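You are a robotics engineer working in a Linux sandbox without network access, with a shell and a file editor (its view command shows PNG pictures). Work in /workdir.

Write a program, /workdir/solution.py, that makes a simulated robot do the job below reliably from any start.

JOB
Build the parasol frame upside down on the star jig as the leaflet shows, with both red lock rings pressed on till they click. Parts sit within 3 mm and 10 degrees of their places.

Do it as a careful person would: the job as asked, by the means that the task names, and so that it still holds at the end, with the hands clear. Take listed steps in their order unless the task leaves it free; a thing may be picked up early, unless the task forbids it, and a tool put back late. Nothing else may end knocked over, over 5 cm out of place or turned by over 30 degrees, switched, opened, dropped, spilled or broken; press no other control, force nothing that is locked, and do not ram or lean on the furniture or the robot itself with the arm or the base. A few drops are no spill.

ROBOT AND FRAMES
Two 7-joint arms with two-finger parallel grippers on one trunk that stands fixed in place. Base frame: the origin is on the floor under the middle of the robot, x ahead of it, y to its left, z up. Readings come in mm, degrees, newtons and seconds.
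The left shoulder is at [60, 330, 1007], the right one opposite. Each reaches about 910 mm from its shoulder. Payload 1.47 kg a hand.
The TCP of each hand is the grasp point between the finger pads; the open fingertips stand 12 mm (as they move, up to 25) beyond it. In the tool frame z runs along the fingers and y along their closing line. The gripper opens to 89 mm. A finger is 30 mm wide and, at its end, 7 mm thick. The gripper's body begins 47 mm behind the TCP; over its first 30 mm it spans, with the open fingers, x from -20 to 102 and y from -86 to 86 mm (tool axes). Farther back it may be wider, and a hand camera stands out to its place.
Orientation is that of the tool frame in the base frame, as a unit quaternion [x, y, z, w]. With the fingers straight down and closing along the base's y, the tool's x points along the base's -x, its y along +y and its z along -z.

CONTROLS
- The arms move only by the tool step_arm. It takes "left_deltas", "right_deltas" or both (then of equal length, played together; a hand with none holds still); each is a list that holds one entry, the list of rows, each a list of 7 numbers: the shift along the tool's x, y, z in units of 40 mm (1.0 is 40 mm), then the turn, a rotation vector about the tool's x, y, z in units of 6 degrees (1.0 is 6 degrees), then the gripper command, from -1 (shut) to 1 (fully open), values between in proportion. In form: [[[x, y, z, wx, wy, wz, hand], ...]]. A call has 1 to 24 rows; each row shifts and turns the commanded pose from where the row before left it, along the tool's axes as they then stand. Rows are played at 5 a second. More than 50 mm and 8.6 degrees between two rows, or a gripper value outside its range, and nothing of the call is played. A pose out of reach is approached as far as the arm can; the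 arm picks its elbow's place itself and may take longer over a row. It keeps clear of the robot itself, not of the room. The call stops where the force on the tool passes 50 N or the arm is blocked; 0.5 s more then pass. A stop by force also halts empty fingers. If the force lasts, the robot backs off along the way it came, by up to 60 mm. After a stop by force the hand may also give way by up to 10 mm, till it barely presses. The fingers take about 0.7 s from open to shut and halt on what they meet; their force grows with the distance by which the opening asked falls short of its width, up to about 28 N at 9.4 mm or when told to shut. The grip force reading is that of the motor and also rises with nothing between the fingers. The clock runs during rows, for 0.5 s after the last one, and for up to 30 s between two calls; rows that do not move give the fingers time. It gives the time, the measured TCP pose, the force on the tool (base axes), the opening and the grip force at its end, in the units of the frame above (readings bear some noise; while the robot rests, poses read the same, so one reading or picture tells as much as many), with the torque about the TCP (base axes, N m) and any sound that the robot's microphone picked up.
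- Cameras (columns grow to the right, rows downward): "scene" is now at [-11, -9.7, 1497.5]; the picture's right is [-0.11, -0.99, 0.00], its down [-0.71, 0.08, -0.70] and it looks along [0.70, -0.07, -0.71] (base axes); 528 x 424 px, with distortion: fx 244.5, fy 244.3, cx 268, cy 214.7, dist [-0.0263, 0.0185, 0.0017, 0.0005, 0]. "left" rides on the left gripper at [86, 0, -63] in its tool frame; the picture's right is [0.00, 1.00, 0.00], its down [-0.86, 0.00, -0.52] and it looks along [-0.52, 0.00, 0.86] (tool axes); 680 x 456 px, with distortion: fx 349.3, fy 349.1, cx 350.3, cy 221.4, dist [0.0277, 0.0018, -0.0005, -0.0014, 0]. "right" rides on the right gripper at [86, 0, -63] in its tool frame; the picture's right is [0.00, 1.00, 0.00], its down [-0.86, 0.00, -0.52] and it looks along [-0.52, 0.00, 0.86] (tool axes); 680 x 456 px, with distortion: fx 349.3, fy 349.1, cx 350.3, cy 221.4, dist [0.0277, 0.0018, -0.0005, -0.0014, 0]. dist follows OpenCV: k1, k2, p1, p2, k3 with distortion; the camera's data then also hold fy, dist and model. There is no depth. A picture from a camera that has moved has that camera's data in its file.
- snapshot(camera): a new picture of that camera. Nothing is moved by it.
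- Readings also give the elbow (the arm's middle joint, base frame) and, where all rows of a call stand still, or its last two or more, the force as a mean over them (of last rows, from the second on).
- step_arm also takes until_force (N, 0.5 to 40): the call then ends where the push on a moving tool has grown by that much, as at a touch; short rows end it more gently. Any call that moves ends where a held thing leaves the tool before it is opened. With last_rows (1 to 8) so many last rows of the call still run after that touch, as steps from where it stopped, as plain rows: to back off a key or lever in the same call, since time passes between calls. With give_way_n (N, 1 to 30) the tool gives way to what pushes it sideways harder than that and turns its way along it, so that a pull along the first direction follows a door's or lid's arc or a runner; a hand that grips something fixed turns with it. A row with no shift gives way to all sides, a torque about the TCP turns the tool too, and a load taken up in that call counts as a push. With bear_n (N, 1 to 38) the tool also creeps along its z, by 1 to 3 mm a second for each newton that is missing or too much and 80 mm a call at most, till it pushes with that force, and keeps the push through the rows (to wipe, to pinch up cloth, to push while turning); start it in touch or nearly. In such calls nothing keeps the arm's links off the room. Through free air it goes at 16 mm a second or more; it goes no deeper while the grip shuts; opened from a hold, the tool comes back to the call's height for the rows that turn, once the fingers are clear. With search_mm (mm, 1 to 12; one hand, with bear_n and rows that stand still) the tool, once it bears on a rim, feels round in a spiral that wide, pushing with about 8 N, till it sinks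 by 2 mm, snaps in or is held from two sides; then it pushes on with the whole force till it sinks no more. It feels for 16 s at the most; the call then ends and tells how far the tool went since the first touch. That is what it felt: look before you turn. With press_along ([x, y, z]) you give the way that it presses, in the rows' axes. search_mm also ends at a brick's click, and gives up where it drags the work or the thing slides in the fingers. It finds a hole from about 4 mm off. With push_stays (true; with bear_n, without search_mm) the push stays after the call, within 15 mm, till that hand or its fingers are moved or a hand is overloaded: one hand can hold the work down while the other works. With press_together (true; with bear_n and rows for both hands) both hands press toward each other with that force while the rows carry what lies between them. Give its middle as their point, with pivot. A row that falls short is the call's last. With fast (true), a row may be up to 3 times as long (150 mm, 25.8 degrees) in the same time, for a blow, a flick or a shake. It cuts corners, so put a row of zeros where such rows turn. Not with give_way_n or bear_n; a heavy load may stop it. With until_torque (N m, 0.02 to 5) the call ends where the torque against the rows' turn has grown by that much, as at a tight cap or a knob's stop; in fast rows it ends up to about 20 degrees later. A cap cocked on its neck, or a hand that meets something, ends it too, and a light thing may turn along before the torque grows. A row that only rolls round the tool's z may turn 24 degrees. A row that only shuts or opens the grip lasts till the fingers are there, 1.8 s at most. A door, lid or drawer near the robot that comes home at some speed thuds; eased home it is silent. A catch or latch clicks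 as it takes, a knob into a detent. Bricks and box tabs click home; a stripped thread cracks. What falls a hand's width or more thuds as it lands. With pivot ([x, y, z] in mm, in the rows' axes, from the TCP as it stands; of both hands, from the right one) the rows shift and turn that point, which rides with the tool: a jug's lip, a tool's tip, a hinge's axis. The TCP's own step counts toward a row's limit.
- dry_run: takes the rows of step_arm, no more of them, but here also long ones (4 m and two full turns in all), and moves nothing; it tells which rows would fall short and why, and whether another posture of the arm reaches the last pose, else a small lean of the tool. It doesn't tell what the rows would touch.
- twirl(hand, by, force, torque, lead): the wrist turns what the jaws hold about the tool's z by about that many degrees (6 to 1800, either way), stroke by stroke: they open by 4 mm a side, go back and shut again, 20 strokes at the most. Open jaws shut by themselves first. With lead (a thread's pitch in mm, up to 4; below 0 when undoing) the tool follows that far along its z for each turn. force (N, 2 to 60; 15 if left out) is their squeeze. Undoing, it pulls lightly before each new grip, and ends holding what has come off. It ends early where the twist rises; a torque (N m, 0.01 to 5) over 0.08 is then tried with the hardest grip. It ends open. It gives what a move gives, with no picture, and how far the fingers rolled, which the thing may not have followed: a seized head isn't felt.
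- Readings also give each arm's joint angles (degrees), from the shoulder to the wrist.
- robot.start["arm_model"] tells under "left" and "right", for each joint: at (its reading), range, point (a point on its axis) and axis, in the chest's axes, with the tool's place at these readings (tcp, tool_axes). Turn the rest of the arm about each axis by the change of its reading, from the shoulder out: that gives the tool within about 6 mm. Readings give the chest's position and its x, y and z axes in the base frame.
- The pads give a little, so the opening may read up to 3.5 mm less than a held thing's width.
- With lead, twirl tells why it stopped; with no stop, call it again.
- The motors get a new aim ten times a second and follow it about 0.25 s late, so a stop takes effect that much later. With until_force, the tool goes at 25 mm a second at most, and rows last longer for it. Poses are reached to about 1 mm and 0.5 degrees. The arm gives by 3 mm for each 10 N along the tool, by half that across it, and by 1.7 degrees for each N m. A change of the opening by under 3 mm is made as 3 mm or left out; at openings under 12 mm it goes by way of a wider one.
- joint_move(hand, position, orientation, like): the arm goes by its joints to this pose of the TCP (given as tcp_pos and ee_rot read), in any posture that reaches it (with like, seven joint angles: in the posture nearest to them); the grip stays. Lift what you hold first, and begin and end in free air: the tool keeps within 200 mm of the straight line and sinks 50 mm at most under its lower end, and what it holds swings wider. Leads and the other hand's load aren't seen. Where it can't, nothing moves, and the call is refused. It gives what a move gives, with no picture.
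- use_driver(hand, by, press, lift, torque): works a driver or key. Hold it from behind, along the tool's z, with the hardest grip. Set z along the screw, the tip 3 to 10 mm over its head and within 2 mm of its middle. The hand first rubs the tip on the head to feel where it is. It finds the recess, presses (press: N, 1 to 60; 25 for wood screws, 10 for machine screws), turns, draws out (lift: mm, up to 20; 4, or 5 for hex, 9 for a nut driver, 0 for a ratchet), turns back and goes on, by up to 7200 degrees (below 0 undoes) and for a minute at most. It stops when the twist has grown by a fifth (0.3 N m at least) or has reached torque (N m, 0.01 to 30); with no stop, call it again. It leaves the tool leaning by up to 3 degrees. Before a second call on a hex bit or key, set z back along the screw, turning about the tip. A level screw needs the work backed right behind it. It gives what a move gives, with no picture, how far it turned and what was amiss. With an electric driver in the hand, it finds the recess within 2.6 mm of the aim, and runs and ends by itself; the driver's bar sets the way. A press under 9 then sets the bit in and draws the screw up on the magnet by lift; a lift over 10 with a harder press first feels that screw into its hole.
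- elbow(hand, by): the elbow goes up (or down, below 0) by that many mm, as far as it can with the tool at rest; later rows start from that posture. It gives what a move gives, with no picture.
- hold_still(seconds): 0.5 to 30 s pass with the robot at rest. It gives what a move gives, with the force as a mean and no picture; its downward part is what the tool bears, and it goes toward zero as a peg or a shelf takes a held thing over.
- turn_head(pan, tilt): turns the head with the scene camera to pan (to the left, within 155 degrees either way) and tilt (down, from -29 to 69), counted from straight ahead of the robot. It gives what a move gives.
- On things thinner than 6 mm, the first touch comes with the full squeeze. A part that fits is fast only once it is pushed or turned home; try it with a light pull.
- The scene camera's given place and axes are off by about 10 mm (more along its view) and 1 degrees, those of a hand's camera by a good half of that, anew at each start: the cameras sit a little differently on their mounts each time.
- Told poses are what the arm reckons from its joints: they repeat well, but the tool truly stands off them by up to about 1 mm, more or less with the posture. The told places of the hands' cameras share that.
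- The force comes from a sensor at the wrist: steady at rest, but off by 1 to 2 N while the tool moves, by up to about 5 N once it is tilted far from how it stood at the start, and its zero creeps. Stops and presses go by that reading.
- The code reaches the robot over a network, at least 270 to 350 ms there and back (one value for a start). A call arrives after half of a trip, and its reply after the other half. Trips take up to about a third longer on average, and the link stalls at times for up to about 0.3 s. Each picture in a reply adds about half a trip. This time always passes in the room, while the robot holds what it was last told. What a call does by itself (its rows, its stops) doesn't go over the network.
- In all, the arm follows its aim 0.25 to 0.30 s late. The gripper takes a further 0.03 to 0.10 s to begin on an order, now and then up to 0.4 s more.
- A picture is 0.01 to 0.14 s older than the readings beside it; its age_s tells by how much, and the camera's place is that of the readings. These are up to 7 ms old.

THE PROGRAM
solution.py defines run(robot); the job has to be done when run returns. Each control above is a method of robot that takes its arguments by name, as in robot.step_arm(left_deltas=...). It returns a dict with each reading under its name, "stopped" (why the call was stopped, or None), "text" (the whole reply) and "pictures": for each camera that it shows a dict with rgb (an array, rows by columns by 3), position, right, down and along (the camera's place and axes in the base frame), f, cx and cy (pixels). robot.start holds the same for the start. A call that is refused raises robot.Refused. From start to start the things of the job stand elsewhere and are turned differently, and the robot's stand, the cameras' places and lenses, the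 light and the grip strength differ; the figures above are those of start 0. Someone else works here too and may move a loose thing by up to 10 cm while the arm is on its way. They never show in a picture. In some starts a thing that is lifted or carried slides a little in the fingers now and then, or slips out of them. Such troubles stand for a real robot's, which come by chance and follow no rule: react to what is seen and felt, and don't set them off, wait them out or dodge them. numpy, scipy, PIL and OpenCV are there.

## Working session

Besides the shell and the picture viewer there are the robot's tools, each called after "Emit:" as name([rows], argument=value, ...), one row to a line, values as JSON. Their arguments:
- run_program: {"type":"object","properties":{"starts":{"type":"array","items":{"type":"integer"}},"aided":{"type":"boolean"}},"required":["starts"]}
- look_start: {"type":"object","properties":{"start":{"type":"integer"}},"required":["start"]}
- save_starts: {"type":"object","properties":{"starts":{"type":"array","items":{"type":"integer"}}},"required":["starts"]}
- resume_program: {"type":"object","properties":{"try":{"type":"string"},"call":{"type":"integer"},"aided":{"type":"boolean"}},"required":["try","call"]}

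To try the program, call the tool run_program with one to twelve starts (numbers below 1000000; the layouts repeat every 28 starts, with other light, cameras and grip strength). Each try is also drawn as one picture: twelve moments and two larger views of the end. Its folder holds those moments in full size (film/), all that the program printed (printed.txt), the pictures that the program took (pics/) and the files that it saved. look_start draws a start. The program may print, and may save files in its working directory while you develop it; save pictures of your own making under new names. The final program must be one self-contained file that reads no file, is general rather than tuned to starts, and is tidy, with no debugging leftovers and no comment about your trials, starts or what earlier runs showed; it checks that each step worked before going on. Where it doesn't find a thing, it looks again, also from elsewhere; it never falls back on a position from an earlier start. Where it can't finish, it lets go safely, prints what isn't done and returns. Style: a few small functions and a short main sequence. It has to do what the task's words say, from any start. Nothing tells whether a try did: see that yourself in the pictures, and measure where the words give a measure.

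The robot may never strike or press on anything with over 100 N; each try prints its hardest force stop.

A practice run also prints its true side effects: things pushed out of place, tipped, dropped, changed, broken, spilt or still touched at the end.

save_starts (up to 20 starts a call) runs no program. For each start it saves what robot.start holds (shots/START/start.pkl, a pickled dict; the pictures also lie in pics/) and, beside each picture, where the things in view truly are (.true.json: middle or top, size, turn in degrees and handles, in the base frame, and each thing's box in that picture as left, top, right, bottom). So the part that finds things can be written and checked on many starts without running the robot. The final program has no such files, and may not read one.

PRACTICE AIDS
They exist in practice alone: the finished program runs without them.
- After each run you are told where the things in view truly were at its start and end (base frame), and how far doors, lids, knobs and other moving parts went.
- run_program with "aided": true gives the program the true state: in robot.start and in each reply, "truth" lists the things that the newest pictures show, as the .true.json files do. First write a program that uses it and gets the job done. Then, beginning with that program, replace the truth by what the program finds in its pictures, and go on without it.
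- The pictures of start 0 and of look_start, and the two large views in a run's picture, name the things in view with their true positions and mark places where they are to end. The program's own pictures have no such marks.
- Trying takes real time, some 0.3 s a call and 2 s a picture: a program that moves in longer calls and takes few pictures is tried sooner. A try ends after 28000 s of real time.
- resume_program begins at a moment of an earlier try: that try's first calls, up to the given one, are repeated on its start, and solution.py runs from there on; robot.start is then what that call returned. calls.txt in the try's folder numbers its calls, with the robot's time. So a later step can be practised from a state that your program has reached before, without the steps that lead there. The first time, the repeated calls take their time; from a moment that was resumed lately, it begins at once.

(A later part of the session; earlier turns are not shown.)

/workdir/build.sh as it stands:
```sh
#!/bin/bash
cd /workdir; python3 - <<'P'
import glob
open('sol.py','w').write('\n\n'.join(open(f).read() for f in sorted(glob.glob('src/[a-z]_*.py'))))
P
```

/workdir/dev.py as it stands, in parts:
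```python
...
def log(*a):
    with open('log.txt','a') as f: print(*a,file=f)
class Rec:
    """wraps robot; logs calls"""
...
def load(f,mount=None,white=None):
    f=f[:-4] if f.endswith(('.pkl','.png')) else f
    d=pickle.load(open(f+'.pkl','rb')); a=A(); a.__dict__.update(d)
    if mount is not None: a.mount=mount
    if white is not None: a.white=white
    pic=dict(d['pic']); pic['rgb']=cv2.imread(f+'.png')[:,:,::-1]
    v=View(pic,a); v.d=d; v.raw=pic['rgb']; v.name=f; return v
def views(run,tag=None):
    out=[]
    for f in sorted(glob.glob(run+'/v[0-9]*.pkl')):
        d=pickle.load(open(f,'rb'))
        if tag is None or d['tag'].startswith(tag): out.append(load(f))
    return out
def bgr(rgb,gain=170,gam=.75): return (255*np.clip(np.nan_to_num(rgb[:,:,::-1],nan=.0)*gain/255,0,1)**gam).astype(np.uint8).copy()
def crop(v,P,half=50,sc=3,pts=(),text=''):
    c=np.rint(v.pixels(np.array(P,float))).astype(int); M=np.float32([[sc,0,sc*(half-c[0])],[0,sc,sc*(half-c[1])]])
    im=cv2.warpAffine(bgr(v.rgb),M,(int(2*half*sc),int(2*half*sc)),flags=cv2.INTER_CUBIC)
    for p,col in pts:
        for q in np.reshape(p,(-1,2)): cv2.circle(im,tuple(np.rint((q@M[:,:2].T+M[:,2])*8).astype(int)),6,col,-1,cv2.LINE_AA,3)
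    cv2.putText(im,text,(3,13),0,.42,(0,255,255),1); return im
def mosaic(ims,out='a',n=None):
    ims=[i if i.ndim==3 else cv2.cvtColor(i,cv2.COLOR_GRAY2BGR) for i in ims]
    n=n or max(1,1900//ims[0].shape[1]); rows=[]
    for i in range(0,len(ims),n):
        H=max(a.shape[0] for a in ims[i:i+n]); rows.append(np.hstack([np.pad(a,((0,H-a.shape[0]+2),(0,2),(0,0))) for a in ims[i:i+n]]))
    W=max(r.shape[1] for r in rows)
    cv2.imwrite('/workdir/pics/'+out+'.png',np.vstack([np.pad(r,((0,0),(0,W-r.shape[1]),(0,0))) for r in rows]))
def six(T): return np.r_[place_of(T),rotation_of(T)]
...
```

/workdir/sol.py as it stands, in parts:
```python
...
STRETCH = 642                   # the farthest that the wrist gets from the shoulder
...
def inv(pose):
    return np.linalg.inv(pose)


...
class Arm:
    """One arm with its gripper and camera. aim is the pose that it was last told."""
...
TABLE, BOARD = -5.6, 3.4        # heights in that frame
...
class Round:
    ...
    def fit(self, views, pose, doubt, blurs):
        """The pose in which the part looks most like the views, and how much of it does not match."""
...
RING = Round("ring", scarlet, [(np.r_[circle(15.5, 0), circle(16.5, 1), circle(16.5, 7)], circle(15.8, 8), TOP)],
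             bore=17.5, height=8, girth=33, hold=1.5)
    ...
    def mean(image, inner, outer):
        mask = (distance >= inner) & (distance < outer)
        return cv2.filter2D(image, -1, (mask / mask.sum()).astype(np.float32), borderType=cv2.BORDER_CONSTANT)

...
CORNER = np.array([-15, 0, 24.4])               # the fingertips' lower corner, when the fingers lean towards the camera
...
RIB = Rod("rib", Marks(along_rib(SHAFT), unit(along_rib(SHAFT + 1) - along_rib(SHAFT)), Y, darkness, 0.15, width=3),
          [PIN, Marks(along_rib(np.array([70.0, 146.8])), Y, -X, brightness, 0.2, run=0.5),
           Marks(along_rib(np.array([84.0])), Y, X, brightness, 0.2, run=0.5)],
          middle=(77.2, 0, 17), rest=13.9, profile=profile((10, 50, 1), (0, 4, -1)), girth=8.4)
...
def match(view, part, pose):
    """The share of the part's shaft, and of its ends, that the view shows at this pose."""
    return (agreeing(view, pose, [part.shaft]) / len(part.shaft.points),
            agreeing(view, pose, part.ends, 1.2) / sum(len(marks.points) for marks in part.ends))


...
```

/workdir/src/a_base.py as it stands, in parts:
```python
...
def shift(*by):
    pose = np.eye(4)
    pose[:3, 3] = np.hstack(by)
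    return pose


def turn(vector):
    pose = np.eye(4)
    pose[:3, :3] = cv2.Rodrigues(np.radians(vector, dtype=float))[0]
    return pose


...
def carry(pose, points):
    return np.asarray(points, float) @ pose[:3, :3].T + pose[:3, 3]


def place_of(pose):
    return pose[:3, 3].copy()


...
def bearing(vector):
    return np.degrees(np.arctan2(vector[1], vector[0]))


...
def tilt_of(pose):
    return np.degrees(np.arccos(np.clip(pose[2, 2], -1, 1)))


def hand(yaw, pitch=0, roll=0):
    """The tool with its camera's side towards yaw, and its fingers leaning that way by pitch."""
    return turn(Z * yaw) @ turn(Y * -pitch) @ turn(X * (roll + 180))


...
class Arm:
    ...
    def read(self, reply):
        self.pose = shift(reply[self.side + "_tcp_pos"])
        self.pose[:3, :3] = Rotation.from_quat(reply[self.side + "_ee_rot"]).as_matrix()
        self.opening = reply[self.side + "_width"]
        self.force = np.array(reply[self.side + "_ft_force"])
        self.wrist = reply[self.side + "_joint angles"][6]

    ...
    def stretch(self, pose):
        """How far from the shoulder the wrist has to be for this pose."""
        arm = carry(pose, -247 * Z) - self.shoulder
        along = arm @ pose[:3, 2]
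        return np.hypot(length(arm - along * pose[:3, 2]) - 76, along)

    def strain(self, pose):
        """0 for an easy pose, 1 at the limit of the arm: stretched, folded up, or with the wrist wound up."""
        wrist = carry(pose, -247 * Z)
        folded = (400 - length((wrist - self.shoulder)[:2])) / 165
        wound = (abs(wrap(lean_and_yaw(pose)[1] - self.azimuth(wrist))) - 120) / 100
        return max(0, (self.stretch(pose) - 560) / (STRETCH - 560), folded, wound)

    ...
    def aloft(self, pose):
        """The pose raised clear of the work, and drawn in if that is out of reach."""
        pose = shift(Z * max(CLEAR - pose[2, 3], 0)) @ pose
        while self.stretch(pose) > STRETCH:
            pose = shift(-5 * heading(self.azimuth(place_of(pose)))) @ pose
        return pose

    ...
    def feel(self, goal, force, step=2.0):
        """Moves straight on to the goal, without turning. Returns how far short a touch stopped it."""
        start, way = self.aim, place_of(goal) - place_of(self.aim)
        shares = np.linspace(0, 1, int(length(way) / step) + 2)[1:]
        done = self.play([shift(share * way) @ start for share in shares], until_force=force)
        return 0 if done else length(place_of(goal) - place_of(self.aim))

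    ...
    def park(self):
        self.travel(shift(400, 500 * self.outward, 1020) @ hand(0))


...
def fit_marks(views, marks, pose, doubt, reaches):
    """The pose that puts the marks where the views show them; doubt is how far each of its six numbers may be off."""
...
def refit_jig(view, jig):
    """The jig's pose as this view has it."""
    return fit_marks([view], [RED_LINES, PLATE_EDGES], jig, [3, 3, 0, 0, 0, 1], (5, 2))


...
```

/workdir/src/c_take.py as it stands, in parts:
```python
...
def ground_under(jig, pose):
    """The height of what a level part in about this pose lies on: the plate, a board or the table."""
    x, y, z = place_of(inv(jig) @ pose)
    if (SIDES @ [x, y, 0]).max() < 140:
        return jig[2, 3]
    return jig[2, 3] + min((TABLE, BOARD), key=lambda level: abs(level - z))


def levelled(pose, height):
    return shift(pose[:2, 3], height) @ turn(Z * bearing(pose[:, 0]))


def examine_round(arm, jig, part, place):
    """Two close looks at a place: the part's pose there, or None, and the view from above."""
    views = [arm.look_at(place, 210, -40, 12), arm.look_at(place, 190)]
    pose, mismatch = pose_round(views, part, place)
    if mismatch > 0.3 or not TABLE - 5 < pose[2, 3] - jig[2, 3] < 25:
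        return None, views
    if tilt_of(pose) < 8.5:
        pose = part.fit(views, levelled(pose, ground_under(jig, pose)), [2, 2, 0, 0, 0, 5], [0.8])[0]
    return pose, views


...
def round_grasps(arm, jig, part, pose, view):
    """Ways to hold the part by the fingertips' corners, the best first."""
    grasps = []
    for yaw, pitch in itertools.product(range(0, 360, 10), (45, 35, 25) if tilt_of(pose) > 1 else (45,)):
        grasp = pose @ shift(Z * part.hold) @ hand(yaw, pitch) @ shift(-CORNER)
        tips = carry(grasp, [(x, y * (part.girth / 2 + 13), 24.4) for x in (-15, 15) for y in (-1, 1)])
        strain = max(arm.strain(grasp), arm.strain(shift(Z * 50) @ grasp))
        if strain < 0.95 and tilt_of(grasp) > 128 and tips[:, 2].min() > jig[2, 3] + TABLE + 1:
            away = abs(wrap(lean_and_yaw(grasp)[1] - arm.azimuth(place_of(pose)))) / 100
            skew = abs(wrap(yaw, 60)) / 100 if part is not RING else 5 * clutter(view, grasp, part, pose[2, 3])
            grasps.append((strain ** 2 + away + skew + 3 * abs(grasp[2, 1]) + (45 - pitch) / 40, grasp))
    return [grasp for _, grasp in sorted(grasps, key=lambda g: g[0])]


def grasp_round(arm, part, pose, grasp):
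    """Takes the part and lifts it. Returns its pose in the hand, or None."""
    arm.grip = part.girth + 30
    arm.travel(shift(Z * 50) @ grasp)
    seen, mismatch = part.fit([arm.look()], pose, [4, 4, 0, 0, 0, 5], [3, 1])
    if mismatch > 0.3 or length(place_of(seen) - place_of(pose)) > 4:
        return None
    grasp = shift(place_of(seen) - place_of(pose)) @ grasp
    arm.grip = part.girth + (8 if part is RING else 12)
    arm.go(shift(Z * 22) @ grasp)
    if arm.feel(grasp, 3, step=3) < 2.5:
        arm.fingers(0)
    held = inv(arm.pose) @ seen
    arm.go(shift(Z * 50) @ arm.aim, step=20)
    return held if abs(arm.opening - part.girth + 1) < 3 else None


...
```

Emit:
run_program(starts=[6], aided=true)

```text
start 6: the program crashed; ended at 63 s after 24 calls; force stops 0; side effects: none; picture: runs/014_start6/film.png
truly, at the start (base frame, mm): star jig middle [515.0, -15.0, 797.0], turned -90.0 degrees; wide notch middle [351.0, 327.0, 752.0], turned 131.0 degrees; wide runner middle [610.0, -281.0, 762.0], turned 48.0 degrees; curved rib middle [526.0, 357.0, 785.0], turned -5.0 degrees; silver stretcher middle [496.0, -232.0, 761.0], turned -6.0 degrees; curved rib middle [524.0, 331.0, 785.0], turned -5.0 degrees; silver stretcher middle [493.0, -258.0, 761.0], turned -6.0 degrees; curved rib middle [521.0, 305.0, 785.0], turned -5.0 degrees; silver stretcher middle [491.0, -283.0, 761.0], turned -6.0 degrees; curved rib middle [519.0, 279.0, 785.0], turned -5.0 degrees; silver stretcher middle [488.0, -309.0, 761.0], turned -6.0 degrees; curved rib middle [516.0, 253.0, 785.0], turned -5.0 degrees; silver stretcher middle [485.0, -335.0, 761.0], turned -6.0 degrees; curved rib middle [514.0, 227.0, 785.0], turned -5.0 degrees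; silver stretcher middle [483.0, -361.0, 761.0], turned -6.0 degrees; red lock ring middle [392.0, 264.0, 753.0], turned -95.0 degrees
truly, at the end (base frame, mm): star jig middle [515.0, -15.0, 797.0], turned -90.0 degrees; wide notch middle [352.0, 327.0, 753.0], turned 131.0 degrees; wide runner middle [610.0, -281.0, 762.0], turned 48.0 degrees; curved rib middle [526.0, 357.0, 785.0], turned -5.0 degrees; silver stretcher middle [496.0, -232.0, 761.0], turned -6.0 degrees; curved rib middle [524.0, 331.0, 785.0], turned -5.0 degrees; silver stretcher middle [493.0, -258.0, 761.0], turned -6.0 degrees; curved rib middle [521.0, 305.0, 785.0], turned -5.0 degrees; silver stretcher middle [491.0, -283.0, 761.0], turned -6.0 degrees; curved rib middle [519.0, 279.0, 785.0], turned -5.0 degrees; silver stretcher middle [488.0, -309.0, 761.0], turned -6.0 degrees; curved rib middle [516.0, 253.0, 785.0], turned -5.0 degrees; silver stretcher middle [485.0, -335.0, 761.0], turned -6.0 degrees; curved rib middle [514.0, 227.0, 785.0], turned -5.0 degrees; silver stretcher middle [483.0, -361.0, 761.0], turned -6.0 degrees; red lock ring middle [392.0, 264.0, 753.0], turned -95.0 degrees
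Traceback (most recent call last):
  File "solution.py", line 57, in run
    mount(R,L,NOTCH,COLLAR,0); save(R,'notch',L,Rt)
    ~~~~~^^^^^^^^^^^^^^^^^^^^
  File "solution.py", line 12, in mount
    R.tag='pre '+n; held=grasp_round(a,part,pose,g); log('held',six(held))
                                                                ~~~^^^^^^
  File "/workdir/dev.py", line 66, in six
    def six(T): return np.r_[place_of(T),rotation_of(T)]
                             ~~~~~~~~^^^
  File "/workdir/sol.py", line 51, in place_of
    return pose[:3, 3].copy()
           ~~~~^^^^^^^
TypeError: 'NoneType' object is not subscriptable
```

```bash
cd /workdir && tail -12 runs/014_start6/log.txt; cat > t2.py <<'E'
from dev import *
vs=views('runs/014_start6')
mosaic([bgr(v.rgb) for v in vs[-3:]],'a',3)
E
python3 t2.py
```

```text
#15 look v005 left find notch
#16 step_arm left n=14  t=43.5 [354.6, 312.1, 869.5] F [-0.1, -0.4, 0.2] w 88.8 gf 0.1 j7 -0.3  
#17 look v006 left find notch
#18 step_arm left n=12  t=47.3 [333.3, 363.1, 843.2] F [-0.3, -0.1, 0.0] w 88.8 gf 0.1 j7 -87.8  
#19 look v007 left find notch
pose [352.6  326.75 740.39  -1.11 -14.54  12.41] 14.553818951129115
grasp [ 344.9   332.77  778.08   81.97 -124.15   46.29] (array([-41.94,   1.74,   0.  ]), np.float64(-113.13435907779811))
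#20 step_arm left n=21  t=56.0 [344.1, 332.9, 828.7] F [0.1, 0.5, -0.2] w 46.4 gf 0.0 j7 -133.5  
#21 look v008 left pre notch
#22 step_arm left n=4  t=58.3 [345.3, 334.9, 800.4] F [0.1, 0.5, -0.4] w 28.4 gf 0.1 j7 -136.0  
#23 step_arm left n=8 {'until_force': 3} t=61.0 [346.0, 334.7, 782.0] F [0.1, 0.8, 0.4] w 28.8 gf 0.2 j7 -137.0 stopped in row 8 (left hand): the force on the tool changed by as much as was asked; the commanded pose now lies on the row's line, as far along as the tool got 
#24 step_arm left n=6  t=63.0 [345.4, 333.7, 831.7] F [0.5, 0.3, -0.2] w 28.4 gf 0.0 j7 -133.0  
```

View /workdir/pics/a.png

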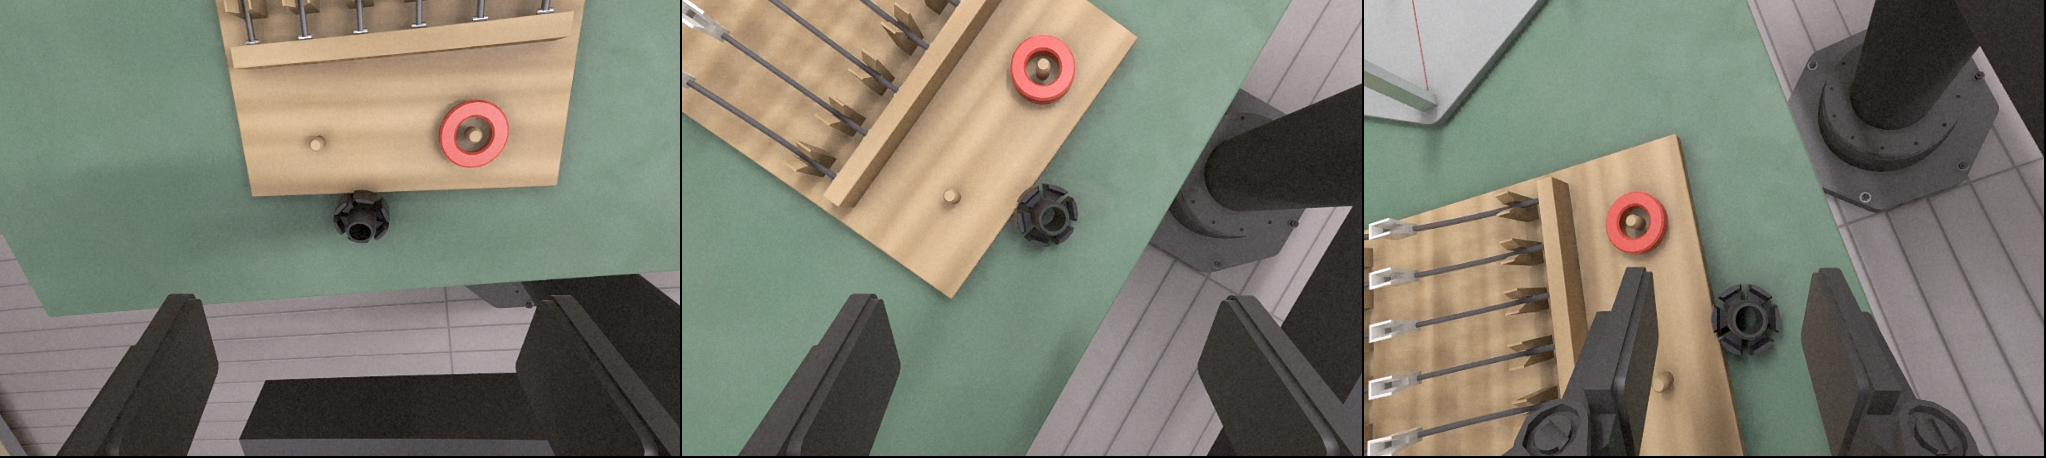

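```bash
cd /workdir && python3 - <<'E'
s=open('src/c_take.py').read()
s=s.replace("""        pose = part.fit(views, levelled(pose, ground_under(jig, pose)), [2, 2, 0, 0, 0, 5], [0.8])[0]
    return pose, views""","""        return part.fit(views, levelled(pose, ground_under(jig, pose)), [2, 2, 0, 0, 0, 5], [0.8])[0], views
    lowest = shift(-Z * 16 * np.sin(np.radians(tilt_of(pose)))) @ pose
    sunk = max(jig[2, 3] + TABLE - lowest[2, 3], 0)
    return part.fit(views, shift(Z * sunk) @ pose, [2, 2, 0, 3, 3, 5], [0.8])[0], views""")
s=s.replace("(45, 35, 25) if tilt_of(pose) > 1","(45, 39) if tilt_of(pose) > 1").replace("tilt_of(grasp) > 128","tilt_of(grasp) > 124")
s=s.replace("if arm.feel(grasp, 3, step=3) < 2.5:","if arm.feel(grasp, 3, step=3) < (3 if part is RING else 6):")
open('src/c_take.py','w').write(s)
E
./build.sh
```

```text
(no output)
```

Emit:
run_program(starts=[6], aided=true)

```text
start 6: the program crashed; ended at 420 s after 184 calls; force stops 0; side effects: none; picture: runs/015_start6/film.png
truly, at the start (base frame, mm): star jig middle [515.0, -15.0, 797.0], turned -90.0 degrees; wide notch middle [351.0, 327.0, 752.0], turned 131.0 degrees; wide runner middle [610.0, -281.0, 762.0], turned 48.0 degrees; curved rib middle [526.0, 357.0, 785.0], turned -5.0 degrees; silver stretcher middle [496.0, -232.0, 761.0], turned -6.0 degrees; curved rib middle [524.0, 331.0, 785.0], turned -5.0 degrees; silver stretcher middle [493.0, -258.0, 761.0], turned -6.0 degrees; curved rib middle [521.0, 305.0, 785.0], turned -5.0 degrees; silver stretcher middle [491.0, -283.0, 761.0], turned -6.0 degrees; curved rib middle [519.0, 279.0, 785.0], turned -5.0 degrees; silver stretcher middle [488.0, -309.0, 761.0], turned -6.0 degrees; curved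 rib middle [516.0, 253.0, 785.0], turned -5.0 degrees; silver stretcher middle [485.0, -335.0, 761.0], turned -6.0 degrees; curved rib middle [514.0, 227.0, 785.0], turned -5.0 degrees; silver stretcher middle [483.0, -361.0, 761.0], turned -6.0 degrees; red lock ring middle [392.0, 264.0, 753.0], turned -95.0 degrees
truly, at the end (base frame, mm): star jig middle [513.0, -14.0, 797.0], turned -90.0 degrees; wide notch middle [513.0, -14.0, 770.0], turned -176.0 degrees; wide runner middle [610.0, -281.0, 762.0], turned 48.0 degrees; curved rib middle [514.0, -100.0, 795.0], turned -90.0 degrees; silver stretcher middle [496.0, -232.0, 761.0], turned -6.0 degrees; curved rib middle [588.0, -56.0, 795.0], turned -31.0 degrees; silver stretcher middle [493.0, -258.0, 761.0], turned -6.0 degrees; curved rib middle [437.0, -57.0, 795.0], turned -148.0 degrees; silver stretcher middle [491.0, -283.0, 761.0], turned -6.0 degrees; curved rib middle [438.0, 29.0, 795.0], turned 151.0 degrees; silver stretcher middle [488.0, -309.0, 761.0], turned -6.0 degrees; curved rib middle [512.0, 72.0, 795.0], turned 90.0 degrees; silver stretcher middle [485.0, -335.0, 761.0], turned -6.0 degrees; curved rib middle [587.0, 30.0, 795.0], turned 30.0 degrees; silver stretcher middle [483.0, -361.0, 761.0], turned -6.0 degrees; red lock ring middle [513.0, -14.0, 778.0], turned -158.0 degrees
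notch short 48.4 [ 0.2  0.4 -2.2]
notch short 47.8 [-2.7  2.3  1.3]
notch short 47.8 [-2.4  2.5  1.6]
notch [([513.0, -14.0, 770.0], -179.0, 0, [760.0, 780.0])]
rib 0 True 6.1 [87.6  2.1 51.3] 0 (2, [767.0, 825.0])
rib 1 True 5.0 [89.4  2.3 51. ] 0 (1, [767.0, 825.0])
rib 2 True 7.1 [89.8  0.8 51.1] 1 (2, [767.0, 825.0])
rib 3 True 3.6 [87.3  1.3 50.5] -1 (2, [766.0, 825.0])
rib 4 True 6.8 [88.6  0.2 51.8] 0 (2, [767.0, 825.0])
rib 5 True 0.6 [86.2  0.8 51.7] 0 (2, [766.0, 825.0])
ring short 10.6 [-0.5 -1.3 -0.5]
pressed [  1.79  -3.57  23.64  -0.36  -0.87 -89.95] False
Traceback (most recent call last):
  File "solution.py", line 60, in run
    mount(R,L,RING,COLLAR+9,25);
    ~~~~~^^^^^^^^^^^^^^^^^^^^^^
  File "solution.py", line 28, in mount
    a.go(shift(-60*a.aim[:3,2])@a.aim); a.grip=OPEN
    ~~~~^^^^^^^^^^^^^^^^^^^^^^^^^^^^^^
  File "/workdir/sol.py", line 249, in go
    raise Trouble(f"the {self.side} arm did not get to {place_of(goals[-1]).round()}")
sol.Trouble: the left arm did not get to [465.   8. 835.]
```

```bash
cd /workdir && sed -n '26,62p' runs/015_start6/log.txt | cut -c1-330; echo ...; tail -32 runs/015_start6/log.txt | cut -c1-600
```

```text
#24 step_arm left n=4  t=64.0 [346.7, 335.1, 803.3] F [0.2, 0.7, -0.1] w 28.4 gf 0.0 j7 -127.9  
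#25 step_arm left n=8 {'until_force': 3} t=66.8 [346.6, 335.0, 782.1] F [0.4, 0.6, -0.4] w 28.4 gf 0.0 j7 -129.0 stopped in row 8 (left hand): the force on the tool changed by as much as was asked; the commanded pose now lies on the row's line, as far along as the tool got 
#26 step_arm left n=2  t=68.3 [346.6, 335.0, 782.4] F [0.5, 0.3, 0.9] w 17.2 gf 27.7 j7 -129.0  
#27 step_arm left n=6  t=70.4 [346.8, 334.7, 831.9] F [-0.2, 0.1, -0.3] w 17.2 gf 28.0 j7 -125.6  
held [-22.84   0.66  33.03 -68.27 120.43 -28.17]
#28 step_arm left n=24  t=76.5 [509.6, -10.8, 905.2] F [-0.1, -0.4, -0.5] w 17.2 gf 27.3 j7 -46.2  
#29 step_arm left n=1  t=77.6 [509.2, -9.8, 903.8] F [-0.4, 0.1, -0.5] w 17.2 gf 27.8 j7 -45.3  
#30 look v010 left inhand notch
[([517.0, -15.0, 874.0], -152.0, 15, [858.0, 889.0])]
held d [-4.17 -0.32 -1.82  3.65 11.57 -0.69] 0.06206999 jig d [-0.46 -0.15  0.   -0.   -0.    0.12]
#31 step_arm left n=5  t=80.3 [505.0, -15.5, 900.8] F [-0.5, -0.1, 0.1] w 17.2 gf 28.0 j7 -92.3  
#32 step_arm left n=24 {'until_force': 6} t=85.5 [505.6, -14.3, 845.7] F [0.2, 0.4, -2.2] w 17.2 gf 27.5 j7 -57.6 stopped in row 22 (left hand): the force on the tool changed by as much as was asked; the commanded pose now lies on the row's line, as far along as the tool got 
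#33 step_arm left n=4 {'bear_n': 10, 'press_along': [-0.6531901400520764, 0.20649324260595744, 0.7284937760179054], 'search_mm': 3} t=92.7 [503.4, -12.9, 845.0] F [-3.1, 2.5, 0.8] w 14.4 gf 27.7 j7 -52.8 stopped in row 4 (left hand): it sank and bears again, or is held from two sides; the commanded pose is now the measured one 
clock: 92.7
left_tcp_pos: [503.4, -12.9, 845.0]
left_ee_rot: [0.893, -0.256, 0.37, 0.011]
left_ft_force: [-3.1, 2.5, 0.8]
left_mean force: [0.23, 2.68, 7.04]
left_torque: [-0.41, 0.21, 0.12]
left_width: 14.4
left_finger_force: 27.7
left_joint angles: [55.1, 24.4, -0.1, 128.4, 69.7, -26.3, -52.8]
lef
#34 step_arm left n=16 {'until_force': 6} t=94.1 [503.5, -12.8, 845.1] F [-2.7, 2.3, 1.3] w 14.0 gf 27.7 j7 -52.4 stopped in row 2 (left hand): the force on the tool changed by as much as was asked; the commanded pose now lies on the row's line, as far along as the tool got 
#35 step_arm left n=4 {'bear_n': 10, 'press_along': [-0.6664480013119921, 0.16979298124211253, 0.7259596442421345], 'search_mm': 3} t=101.9 [501.7, -11.7, 845.0] F [-3.4, 2.8, 1.6] w 13.2 gf 28.0 j7 -47.7 stopped in row 4 (left hand): it sank and bears again, or is held from two sides; the commanded pose is now the measured one 
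clock: 101.9
left_tcp_pos: [501.7, -11.7, 845.0]
left_ee_rot: [0.895, -0.245, 0.372, 0.022]
left_ft_force: [-3.4, 2.8, 1.6]
left_mean force: [-1.42, -0.4, 6.78]
left_torque: [-0.49, 0.37, 0.09]
left_width: 13.2
left_finger_force: 28.0
left_joint angles: [53.5, 23.7, 1.2, 130.2, 65.6, -26.8, -47.7]
l
#36 step_arm left n=16 {'until_force': 6} t=103.3 [501.8, -11.5, 845.1] F [-2.4, 2.5, 1.6] w 12.8 gf 28.0 j7 -46.9 stopped in row 3 (left hand): the force on the tool changed by as much as was asked; the commanded pose now lies on the row's line, as far along as the tool got 
#37 step_arm left n=4 {'bear_n': 10, 'press_along': [-0.676715490670235, 0.1429117187609384, 0.7222412237803502], 'search_mm': 3} t=113.2 [497.6, -8.4, 843.2] F [0.4, 1.0, -0.6] w 10.4 gf 27.2 j7 -35.2 stopped in row 4 (left hand): it sank and bears again, or is held from two sides; the commanded pose is now the measured one 
...
held d [-0.35 -1.48  0.31 -7.42  2.4   0.87] 0.08287083 jig d [-1.82  1.28  0.   -0.    0.    0.41]
#178 step_arm left n=6  t=405.4 [503.5, -12.0, 887.3] F [-0.5, -0.7, -0.5] w 32.8 gf 27.6 j7 -12.8  
#179 step_arm left n=24 {'until_force': 6} t=411.1 [504.1, -13.5, 817.7] F [-0.2, -0.8, -0.5] w 32.8 gf 27.9 j7 -1.3  
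#180 step_arm left n=8 {'until_force': 6} t=413.4 [505.2, -13.4, 804.3] F [-0.5, -1.3, -0.5] w 32.4 gf 27.3 j7 -0.4 stopped in row 7 (left hand): the force on the tool changed by as much as was asked; the commanded pose now lies on the row's line, as far along as the tool got 
#181 step_arm left n=4 {'bear_n': 25, 'press_along': [-0.7666626040397595, 0.09483461736868415, 0.6350077534294444]} t=415.1 [506.9, -13.7, 797.2] F [-3.8, 2.4, 16.5] w 32.4 gf 28.3 j7 0.3  
clock: 415.1
left_tcp_pos: [506.9, -13.7, 797.2]
left_ee_rot: [0.861, -0.265, 0.427, 0.077]
left_ft_force: [-3.8, 2.4, 16.5]
left_mean force: [-3.34, 1.83, 12.75]
left_torque: [0.15, -0.08, 0.18]
left_width: 32.4
left_finger_force: 28.3
left_joint angles: [57.2, 34.6, -13.5, 138.8, 14.4, -42.2, 0.3]
left_elbow: [183.0, 161.0, 1219.1]
right_tcp_pos: [399.9, -499.9, 1020.4]
right_ee_rot: [1.0, 0.002, -0.002, 0.001]
right_ft_force: [-0.1, -0.2, -0.4]
right_mean force: [-0.29, -0.13, -0.39]
right_torque: [0.04, -0.03, -0.01]
right_width: 88.8
right_finger_force: 0.1
right_joint angles: [0.7, -20.7, -23.5, 127.0, -8.7, 72.4, -18.9]
right_elbow: [2.0, -352.0, 1297.9]
left joints allow a turn about the tool's z of: [300.0, -290.0]
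chest position: [-0.2, 0.1, 1006.9]
chest axes: [[1.0, 0.0, 0.0004], [0.0, 1.0, -0.0001], [-0.0004, 0.0001, 1.0]]
head pan, tilt: [-1.2, 54.6]
#182 look v050 left down ring
[([514.0, -15.0, 780.0], -155.0, 12, [773.0, 788.0])]
#183 step_arm left n=2  t=418.0 [506.7, -13.5, 797.6] F [-0.3, -1.3, -0.7] w 47.2 gf 0.1 j7 0.2  
#184 step_arm left n=5  t=420.0 [463.4, 8.5, 825.1] F [0.0, -1.1, -0.8] w 47.2 gf 0.0 j7 -2.8  
```

View /workdir/runs/015_start6/film.png

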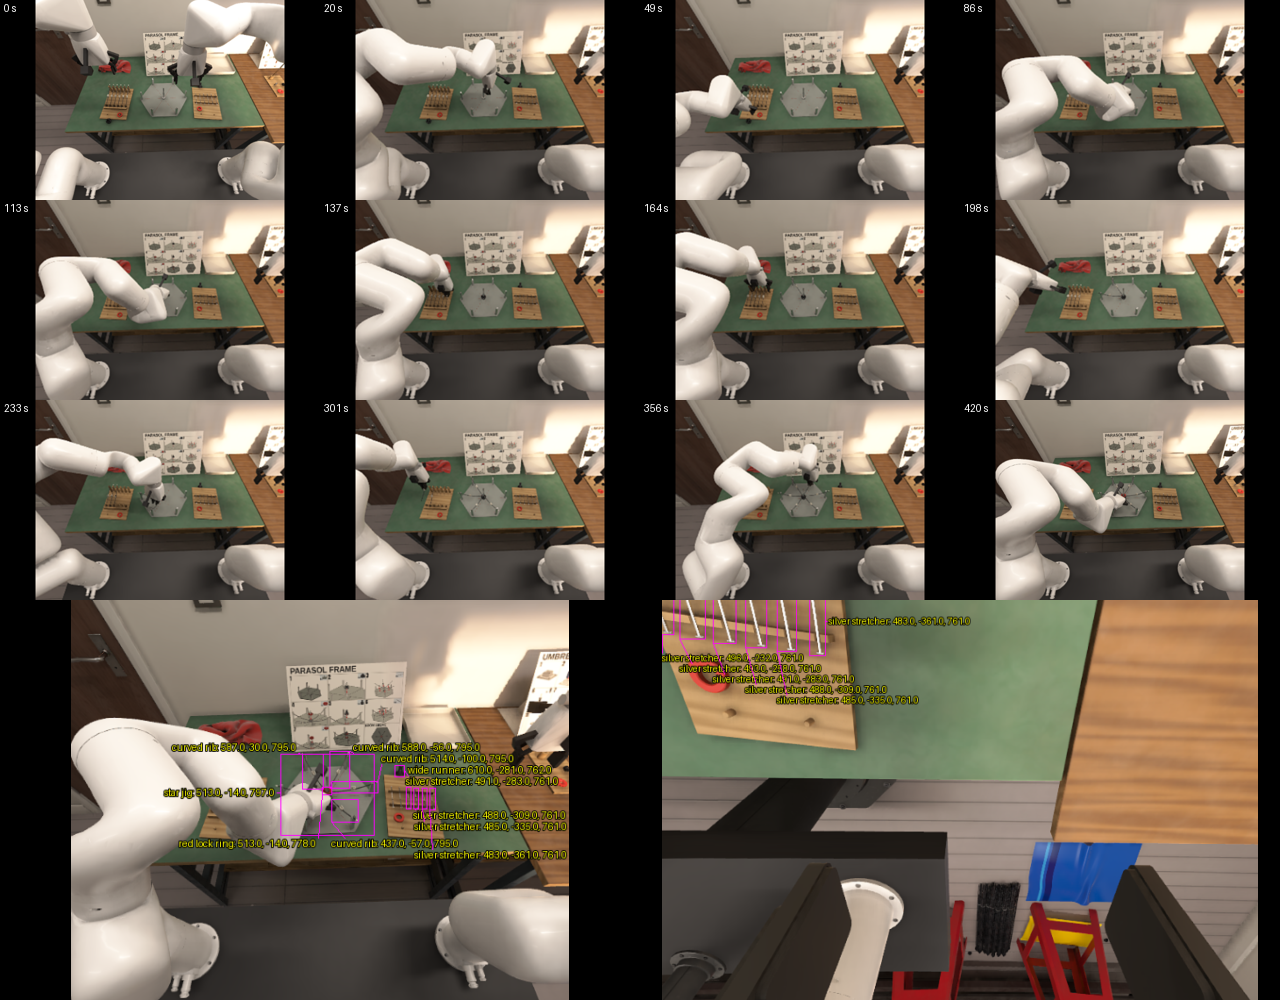

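```bash
cd /workdir && sed -n '63,200p' runs/015_start6/log.txt | grep -A9 "inhand rib [05]" | cut -c1-170; cat > t2.py <<'E'
from dev import *
r='runs/015_start6'
vs=views(r,'inhand rib 0')+views(r,'down rib 0')+views(r,'after rib 0')+views(r,'inhand rib 5')+views(r,'after rib 5')+views(r,'down ring')
mosaic([bgr(v.rgb) for v in vs],'a',3)
E
python3 t2.py
```

```text
#53 look v015 left inhand rib 0
[([593.0, 31.0, 812.0], 29.0, 1, [785.0, 839.0])]
held d [ 0.   -0.94  0.    0.    0.   -0.12] jig d [-0.97  0.85  0.   -0.   -0.    0.33]
#54 step_arm left n=5  t=146.1 [598.7, 36.7, 809.6] F [0.7, -1.6, 0.0] w 8.4 gf 28.0 j7 34.6  
#55 step_arm left n=8 {'until_force': 2} t=148.0 [598.9, 37.2, 808.0] F [0.2, -0.6, -0.1] w 8.4 gf 27.4 j7 34.7 stopped in row 5 (left hand): the force on the tool change
#56 look v016 left down rib 0
[([589.0, 31.0, 797.0], 30.0, 1, [769.0, 825.0])]
#57 step_arm left n=2  t=150.0 [598.0, 37.1, 807.9] F [0.2, -0.6, -0.1] w 15.6 gf 0.0 j7 34.7  
#58 step_arm left n=6  t=152.1 [598.5, 36.7, 848.2] F [0.1, -0.1, 0.0] w 15.6 gf 0.0 j7 36.3  
#59 step_arm left n=2  t=153.9 [598.4, 36.7, 847.9] F [0.2, -0.1, -0.1] w 88.8 gf 0.1 j7 36.3  
```

View /workdir/pics/a.png

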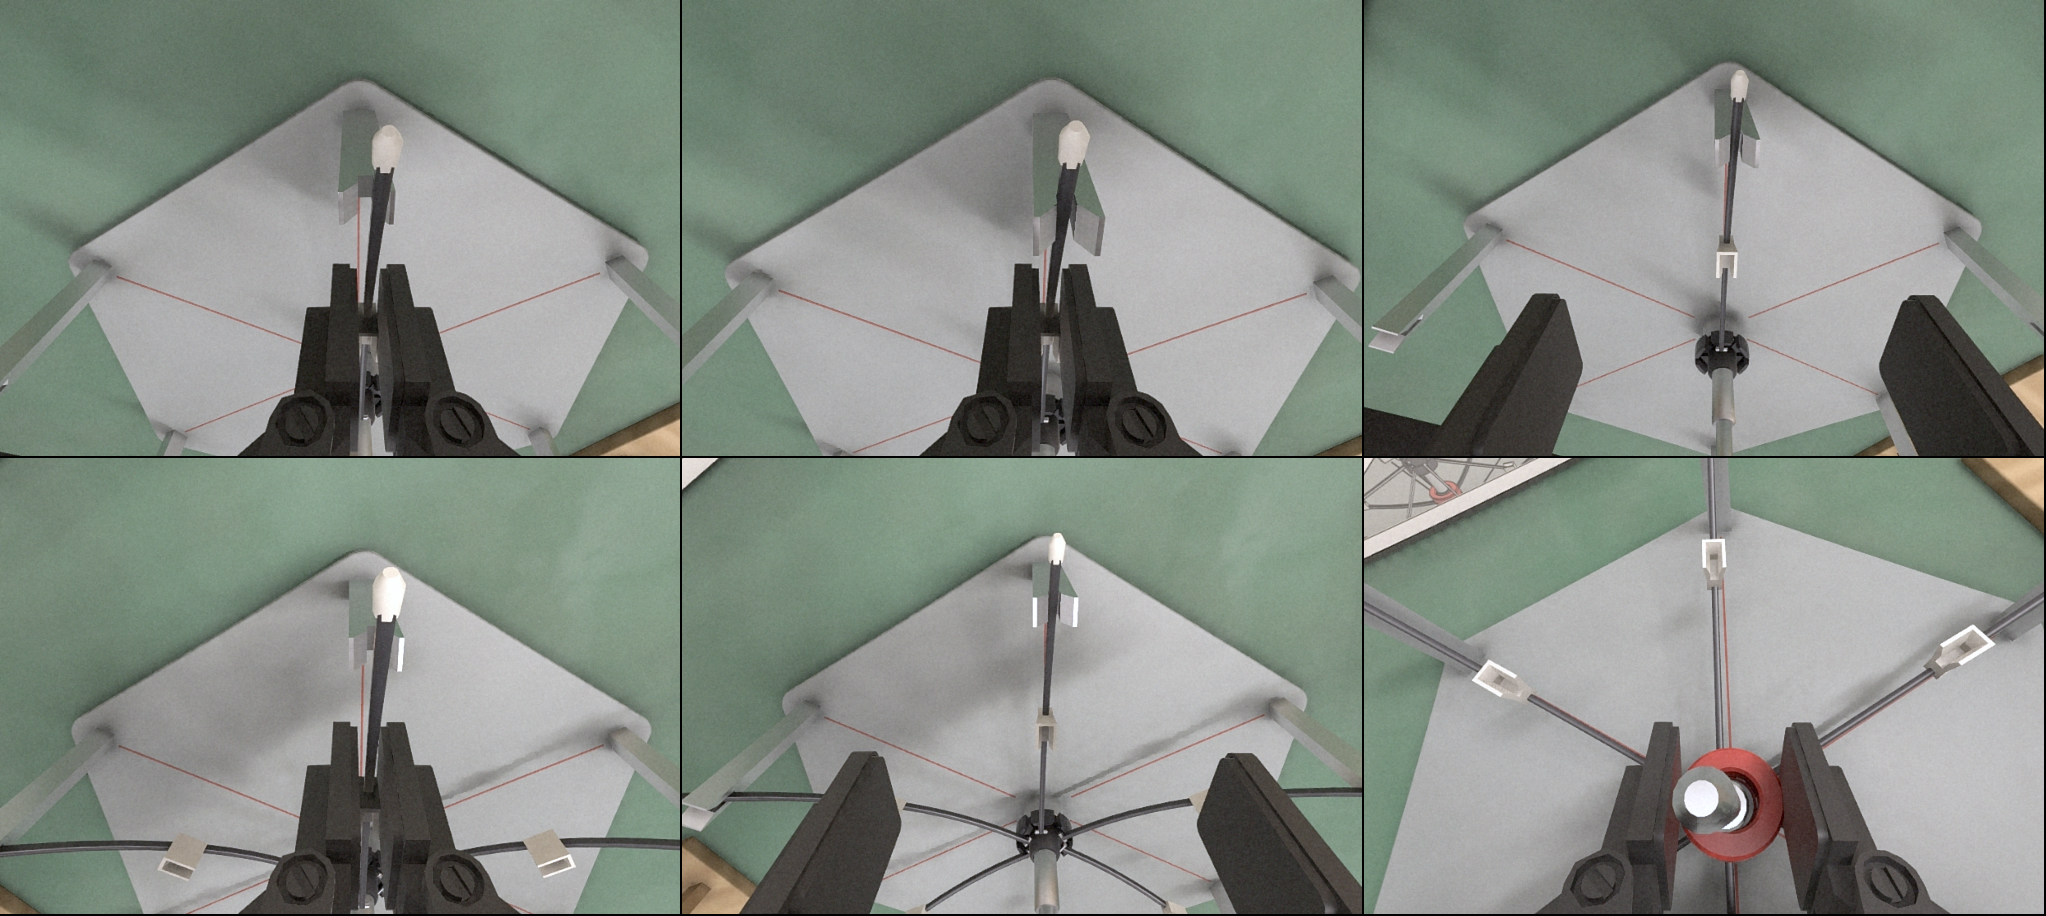

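```bash
cd /workdir && cat > t2.py <<'E'
from dev import *
r='runs/015_start6'
vs=views(r,'after rib')
J=[refit_jig(v,v.d['jig']) for v in vs]
for j in J: print(six(j))
jig=shift(np.mean([place_of(j) for j in J],0))@turn(Z*np.mean([bearing(j[:,0]) for j in J]))
for v,j in zip(vs,J): v.camera=jig@inv(j)@v.camera
for k in range(5):
    P=jig@turn(Z*60*k)@shift(11,0,21.5)@turn(Y*-1.5)
    p=fit_marks(vs[k:],RIB.marks,P,[3,3,4,3,3,3],(5,3,2))
    print(k,six(inv(jig@turn(Z*60*k))@p),[np.round(match(v,RIB,p),1) for v in vs[k:]])
ims=[crop(v,carry(jig,Z*22),38,6) for v in vs]
mosaic(ims,'a',3)
E
python3 t2.py; python3 - <<'E'
import pickle,numpy as np
s=pickle.load(open('/workdir/shots/6/start.pkl','rb'))
print(s['arm_model']['left'])
E
```

```text
[512.67 -13.94 744.61   0.27   0.02  30.17]
[512.8  -13.96 744.61   0.27   0.02  30.24]
[516.28 -15.54 744.6    0.27   0.02  30.12]
[512.29 -13.74 744.61   0.27   0.02  30.23]
[512.09 -13.56 744.61   0.27   0.02  30.13]
[511.9  -13.98 744.61   0.27   0.02  30.1 ]
0 [10.09  1.1  27.39  1.38  2.5  -0.11] [array([0.8, 0.4]), array([0.4, 0.2]), array([0.5, 0.2]), array([0., 0.]), array([0.5, 0.2]), array([0.5, 0.4])]
1 [ 9.64  2.02 27.69 -3.58  3.61 -2.06] [array([0.8, 0.4]), array([0.5, 0.2]), array([0.5, 0.2]), array([0., 0.]), array([0.3, 0. ])]
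2 [12.29 -1.78 26.95  1.47  1.86  1.13] [array([1. , 0.6]), array([0.5, 0.6]), array([0.4, 0.4]), array([0., 0.])]
3 [10.05  2.88 26.72  1.45  2.37 -1.15] [array([1. , 0.4]), array([0.5, 0.6]), array([0.4, 0.4])]
4 [11.51  0.22 26.12  2.8   1.08  0.73] [array([0.9, 0.8]), array([0.4, 0.6])]
{'at': [84.79, -41.74, -44.49, 114.96, -28.26, 96.74, -135.0], 'range': [[-175.0, 175.0], [-116.0, 118.0], [-175.0, 175.0], [-3.0, 181.0], [-175.0, 175.0], [-95.0, 178.0], [-175.0, 175.0]], 'point': [[60.0, 330.0, 0.0], [60.0, 330.0, 0.0], [42.3, 524.2, 218.6], [81.5, 499.8, 243.6], [342.1, 290.4, 351.2], [342.1, 290.4, 351.2], [396.0, 237.1, 254.0]], 'axis': [[0.0, 0.0, -1.0], [0.9959, 0.0908, 0.0], [0.0605, -0.663, -0.7462], [0.6629, 0.5856, -0.4665], [-0.7021, 0.7026, -0.1157], [0.707, 0.7072, 0.0042], [-0.0018, -0.0041, 1.0]], 'slides': [False, False, False, False, False, False, False], 'tcp': [396.3, 237.7, 104.2], 'tool_axes': [[-1.0, -0.0002, -0.0018], [-0.0002, 1.0, 0.0041], [0.0018, 0.0041, -1.0]]}
```

View /workdir/pics/a.png

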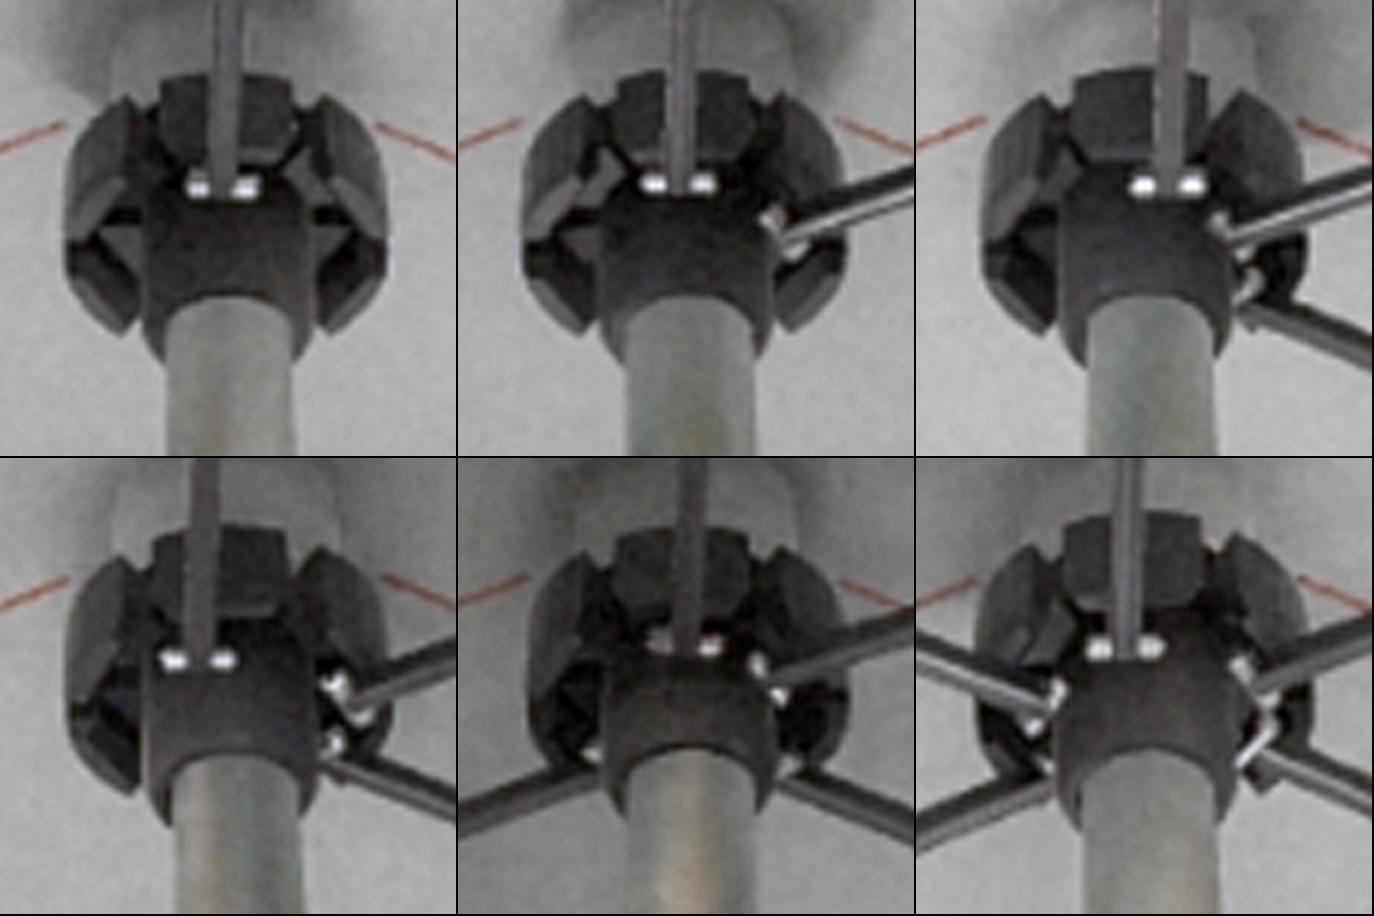

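```bash
cd /workdir && cp solution.py old/exp015.py && cat > solution.py <<'E'
import sys; sys.path.insert(0,'/workdir')
from dev import *
def run(robot):
    R=Rec(robot); L,Rt=Arm(R,'left'),Arm(R,'right')
    Rt.park(); L.park()
    out=[]
    for x,y in ((415,-15),(515,-15),(565,85),(350,330),(280,270)):
        for yaw in range(-180,180,30):
            G=shift(x,y,765)@hand(yaw,45)@shift(-CORNER)
            for H in (shift(Z*110)@G,G):
                if L.stretch(H)>STRETCH+10: continue
                rows=L.rows([L.aloft(L.aim),L.aloft(H),H])
                try: r=robot.dry_run(left_deltas=[rows]); t=r['text']
                except robot.Refused as e: t='REF '+str(e)
                log(x,y,yaw,round(H[2,3]),'str %.0f strain %.2f'%(L.stretch(H),L.strain(H)),carry(H,-247*Z).round(),t.replace('\n',' ')[:420])
E
```

```text
(no output)
```

Emit:
run_program(starts=[6], aided=true)

```text
start 6: the program ran to its end; ended at 54 s after 112 calls; force stops 0; side effects: none; picture: runs/016_start6/film.png
truly, at the start (base frame, mm): star jig middle [515.0, -15.0, 797.0], turned -90.0 degrees; wide notch middle [351.0, 327.0, 752.0], turned 131.0 degrees; wide runner middle [610.0, -281.0, 762.0], turned 48.0 degrees; curved rib middle [526.0, 357.0, 785.0], turned -5.0 degrees; silver stretcher middle [496.0, -232.0, 761.0], turned -6.0 degrees; curved rib middle [524.0, 331.0, 785.0], turned -5.0 degrees; silver stretcher middle [493.0, -258.0, 761.0], turned -6.0 degrees; curved rib middle [521.0, 305.0, 785.0], turned -5.0 degrees; silver stretcher middle [491.0, -283.0, 761.0], turned -6.0 degrees; curved rib middle [519.0, 279.0, 785.0], turned -5.0 degrees; silver stretcher middle [488.0, -309.0, 761.0], turned -6.0 degrees; curved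 rib middle [516.0, 253.0, 785.0], turned -5.0 degrees; silver stretcher middle [485.0, -335.0, 761.0], turned -6.0 degrees; curved rib middle [514.0, 227.0, 785.0], turned -5.0 degrees; silver stretcher middle [483.0, -361.0, 761.0], turned -6.0 degrees; red lock ring middle [392.0, 264.0, 753.0], turned -95.0 degrees
truly, at the end (base frame, mm): star jig middle [515.0, -15.0, 797.0], turned -90.0 degrees; wide notch middle [351.0, 327.0, 752.0], turned 131.0 degrees; wide runner middle [610.0, -281.0, 762.0], turned 48.0 degrees; curved rib middle [526.0, 357.0, 785.0], turned -5.0 degrees; silver stretcher middle [496.0, -232.0, 761.0], turned -6.0 degrees; curved rib middle [524.0, 331.0, 785.0], turned -5.0 degrees; silver stretcher middle [493.0, -258.0, 761.0], turned -6.0 degrees; curved rib middle [521.0, 305.0, 785.0], turned -5.0 degrees; silver stretcher middle [491.0, -283.0, 761.0], turned -6.0 degrees; curved rib middle [519.0, 279.0, 785.0], turned -5.0 degrees; silver stretcher middle [488.0, -309.0, 761.0], turned -6.0 degrees; curved rib middle [516.0, 253.0, 785.0], turned -5.0 degrees; silver stretcher middle [485.0, -335.0, 761.0], turned -6.0 degrees; curved rib middle [514.0, 227.0, 785.0], turned -5.0 degrees; silver stretcher middle [483.0, -361.0, 761.0], turned -6.0 degrees; red lock ring middle [392.0, 264.0, 753.0], turned -95.0 degrees
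```

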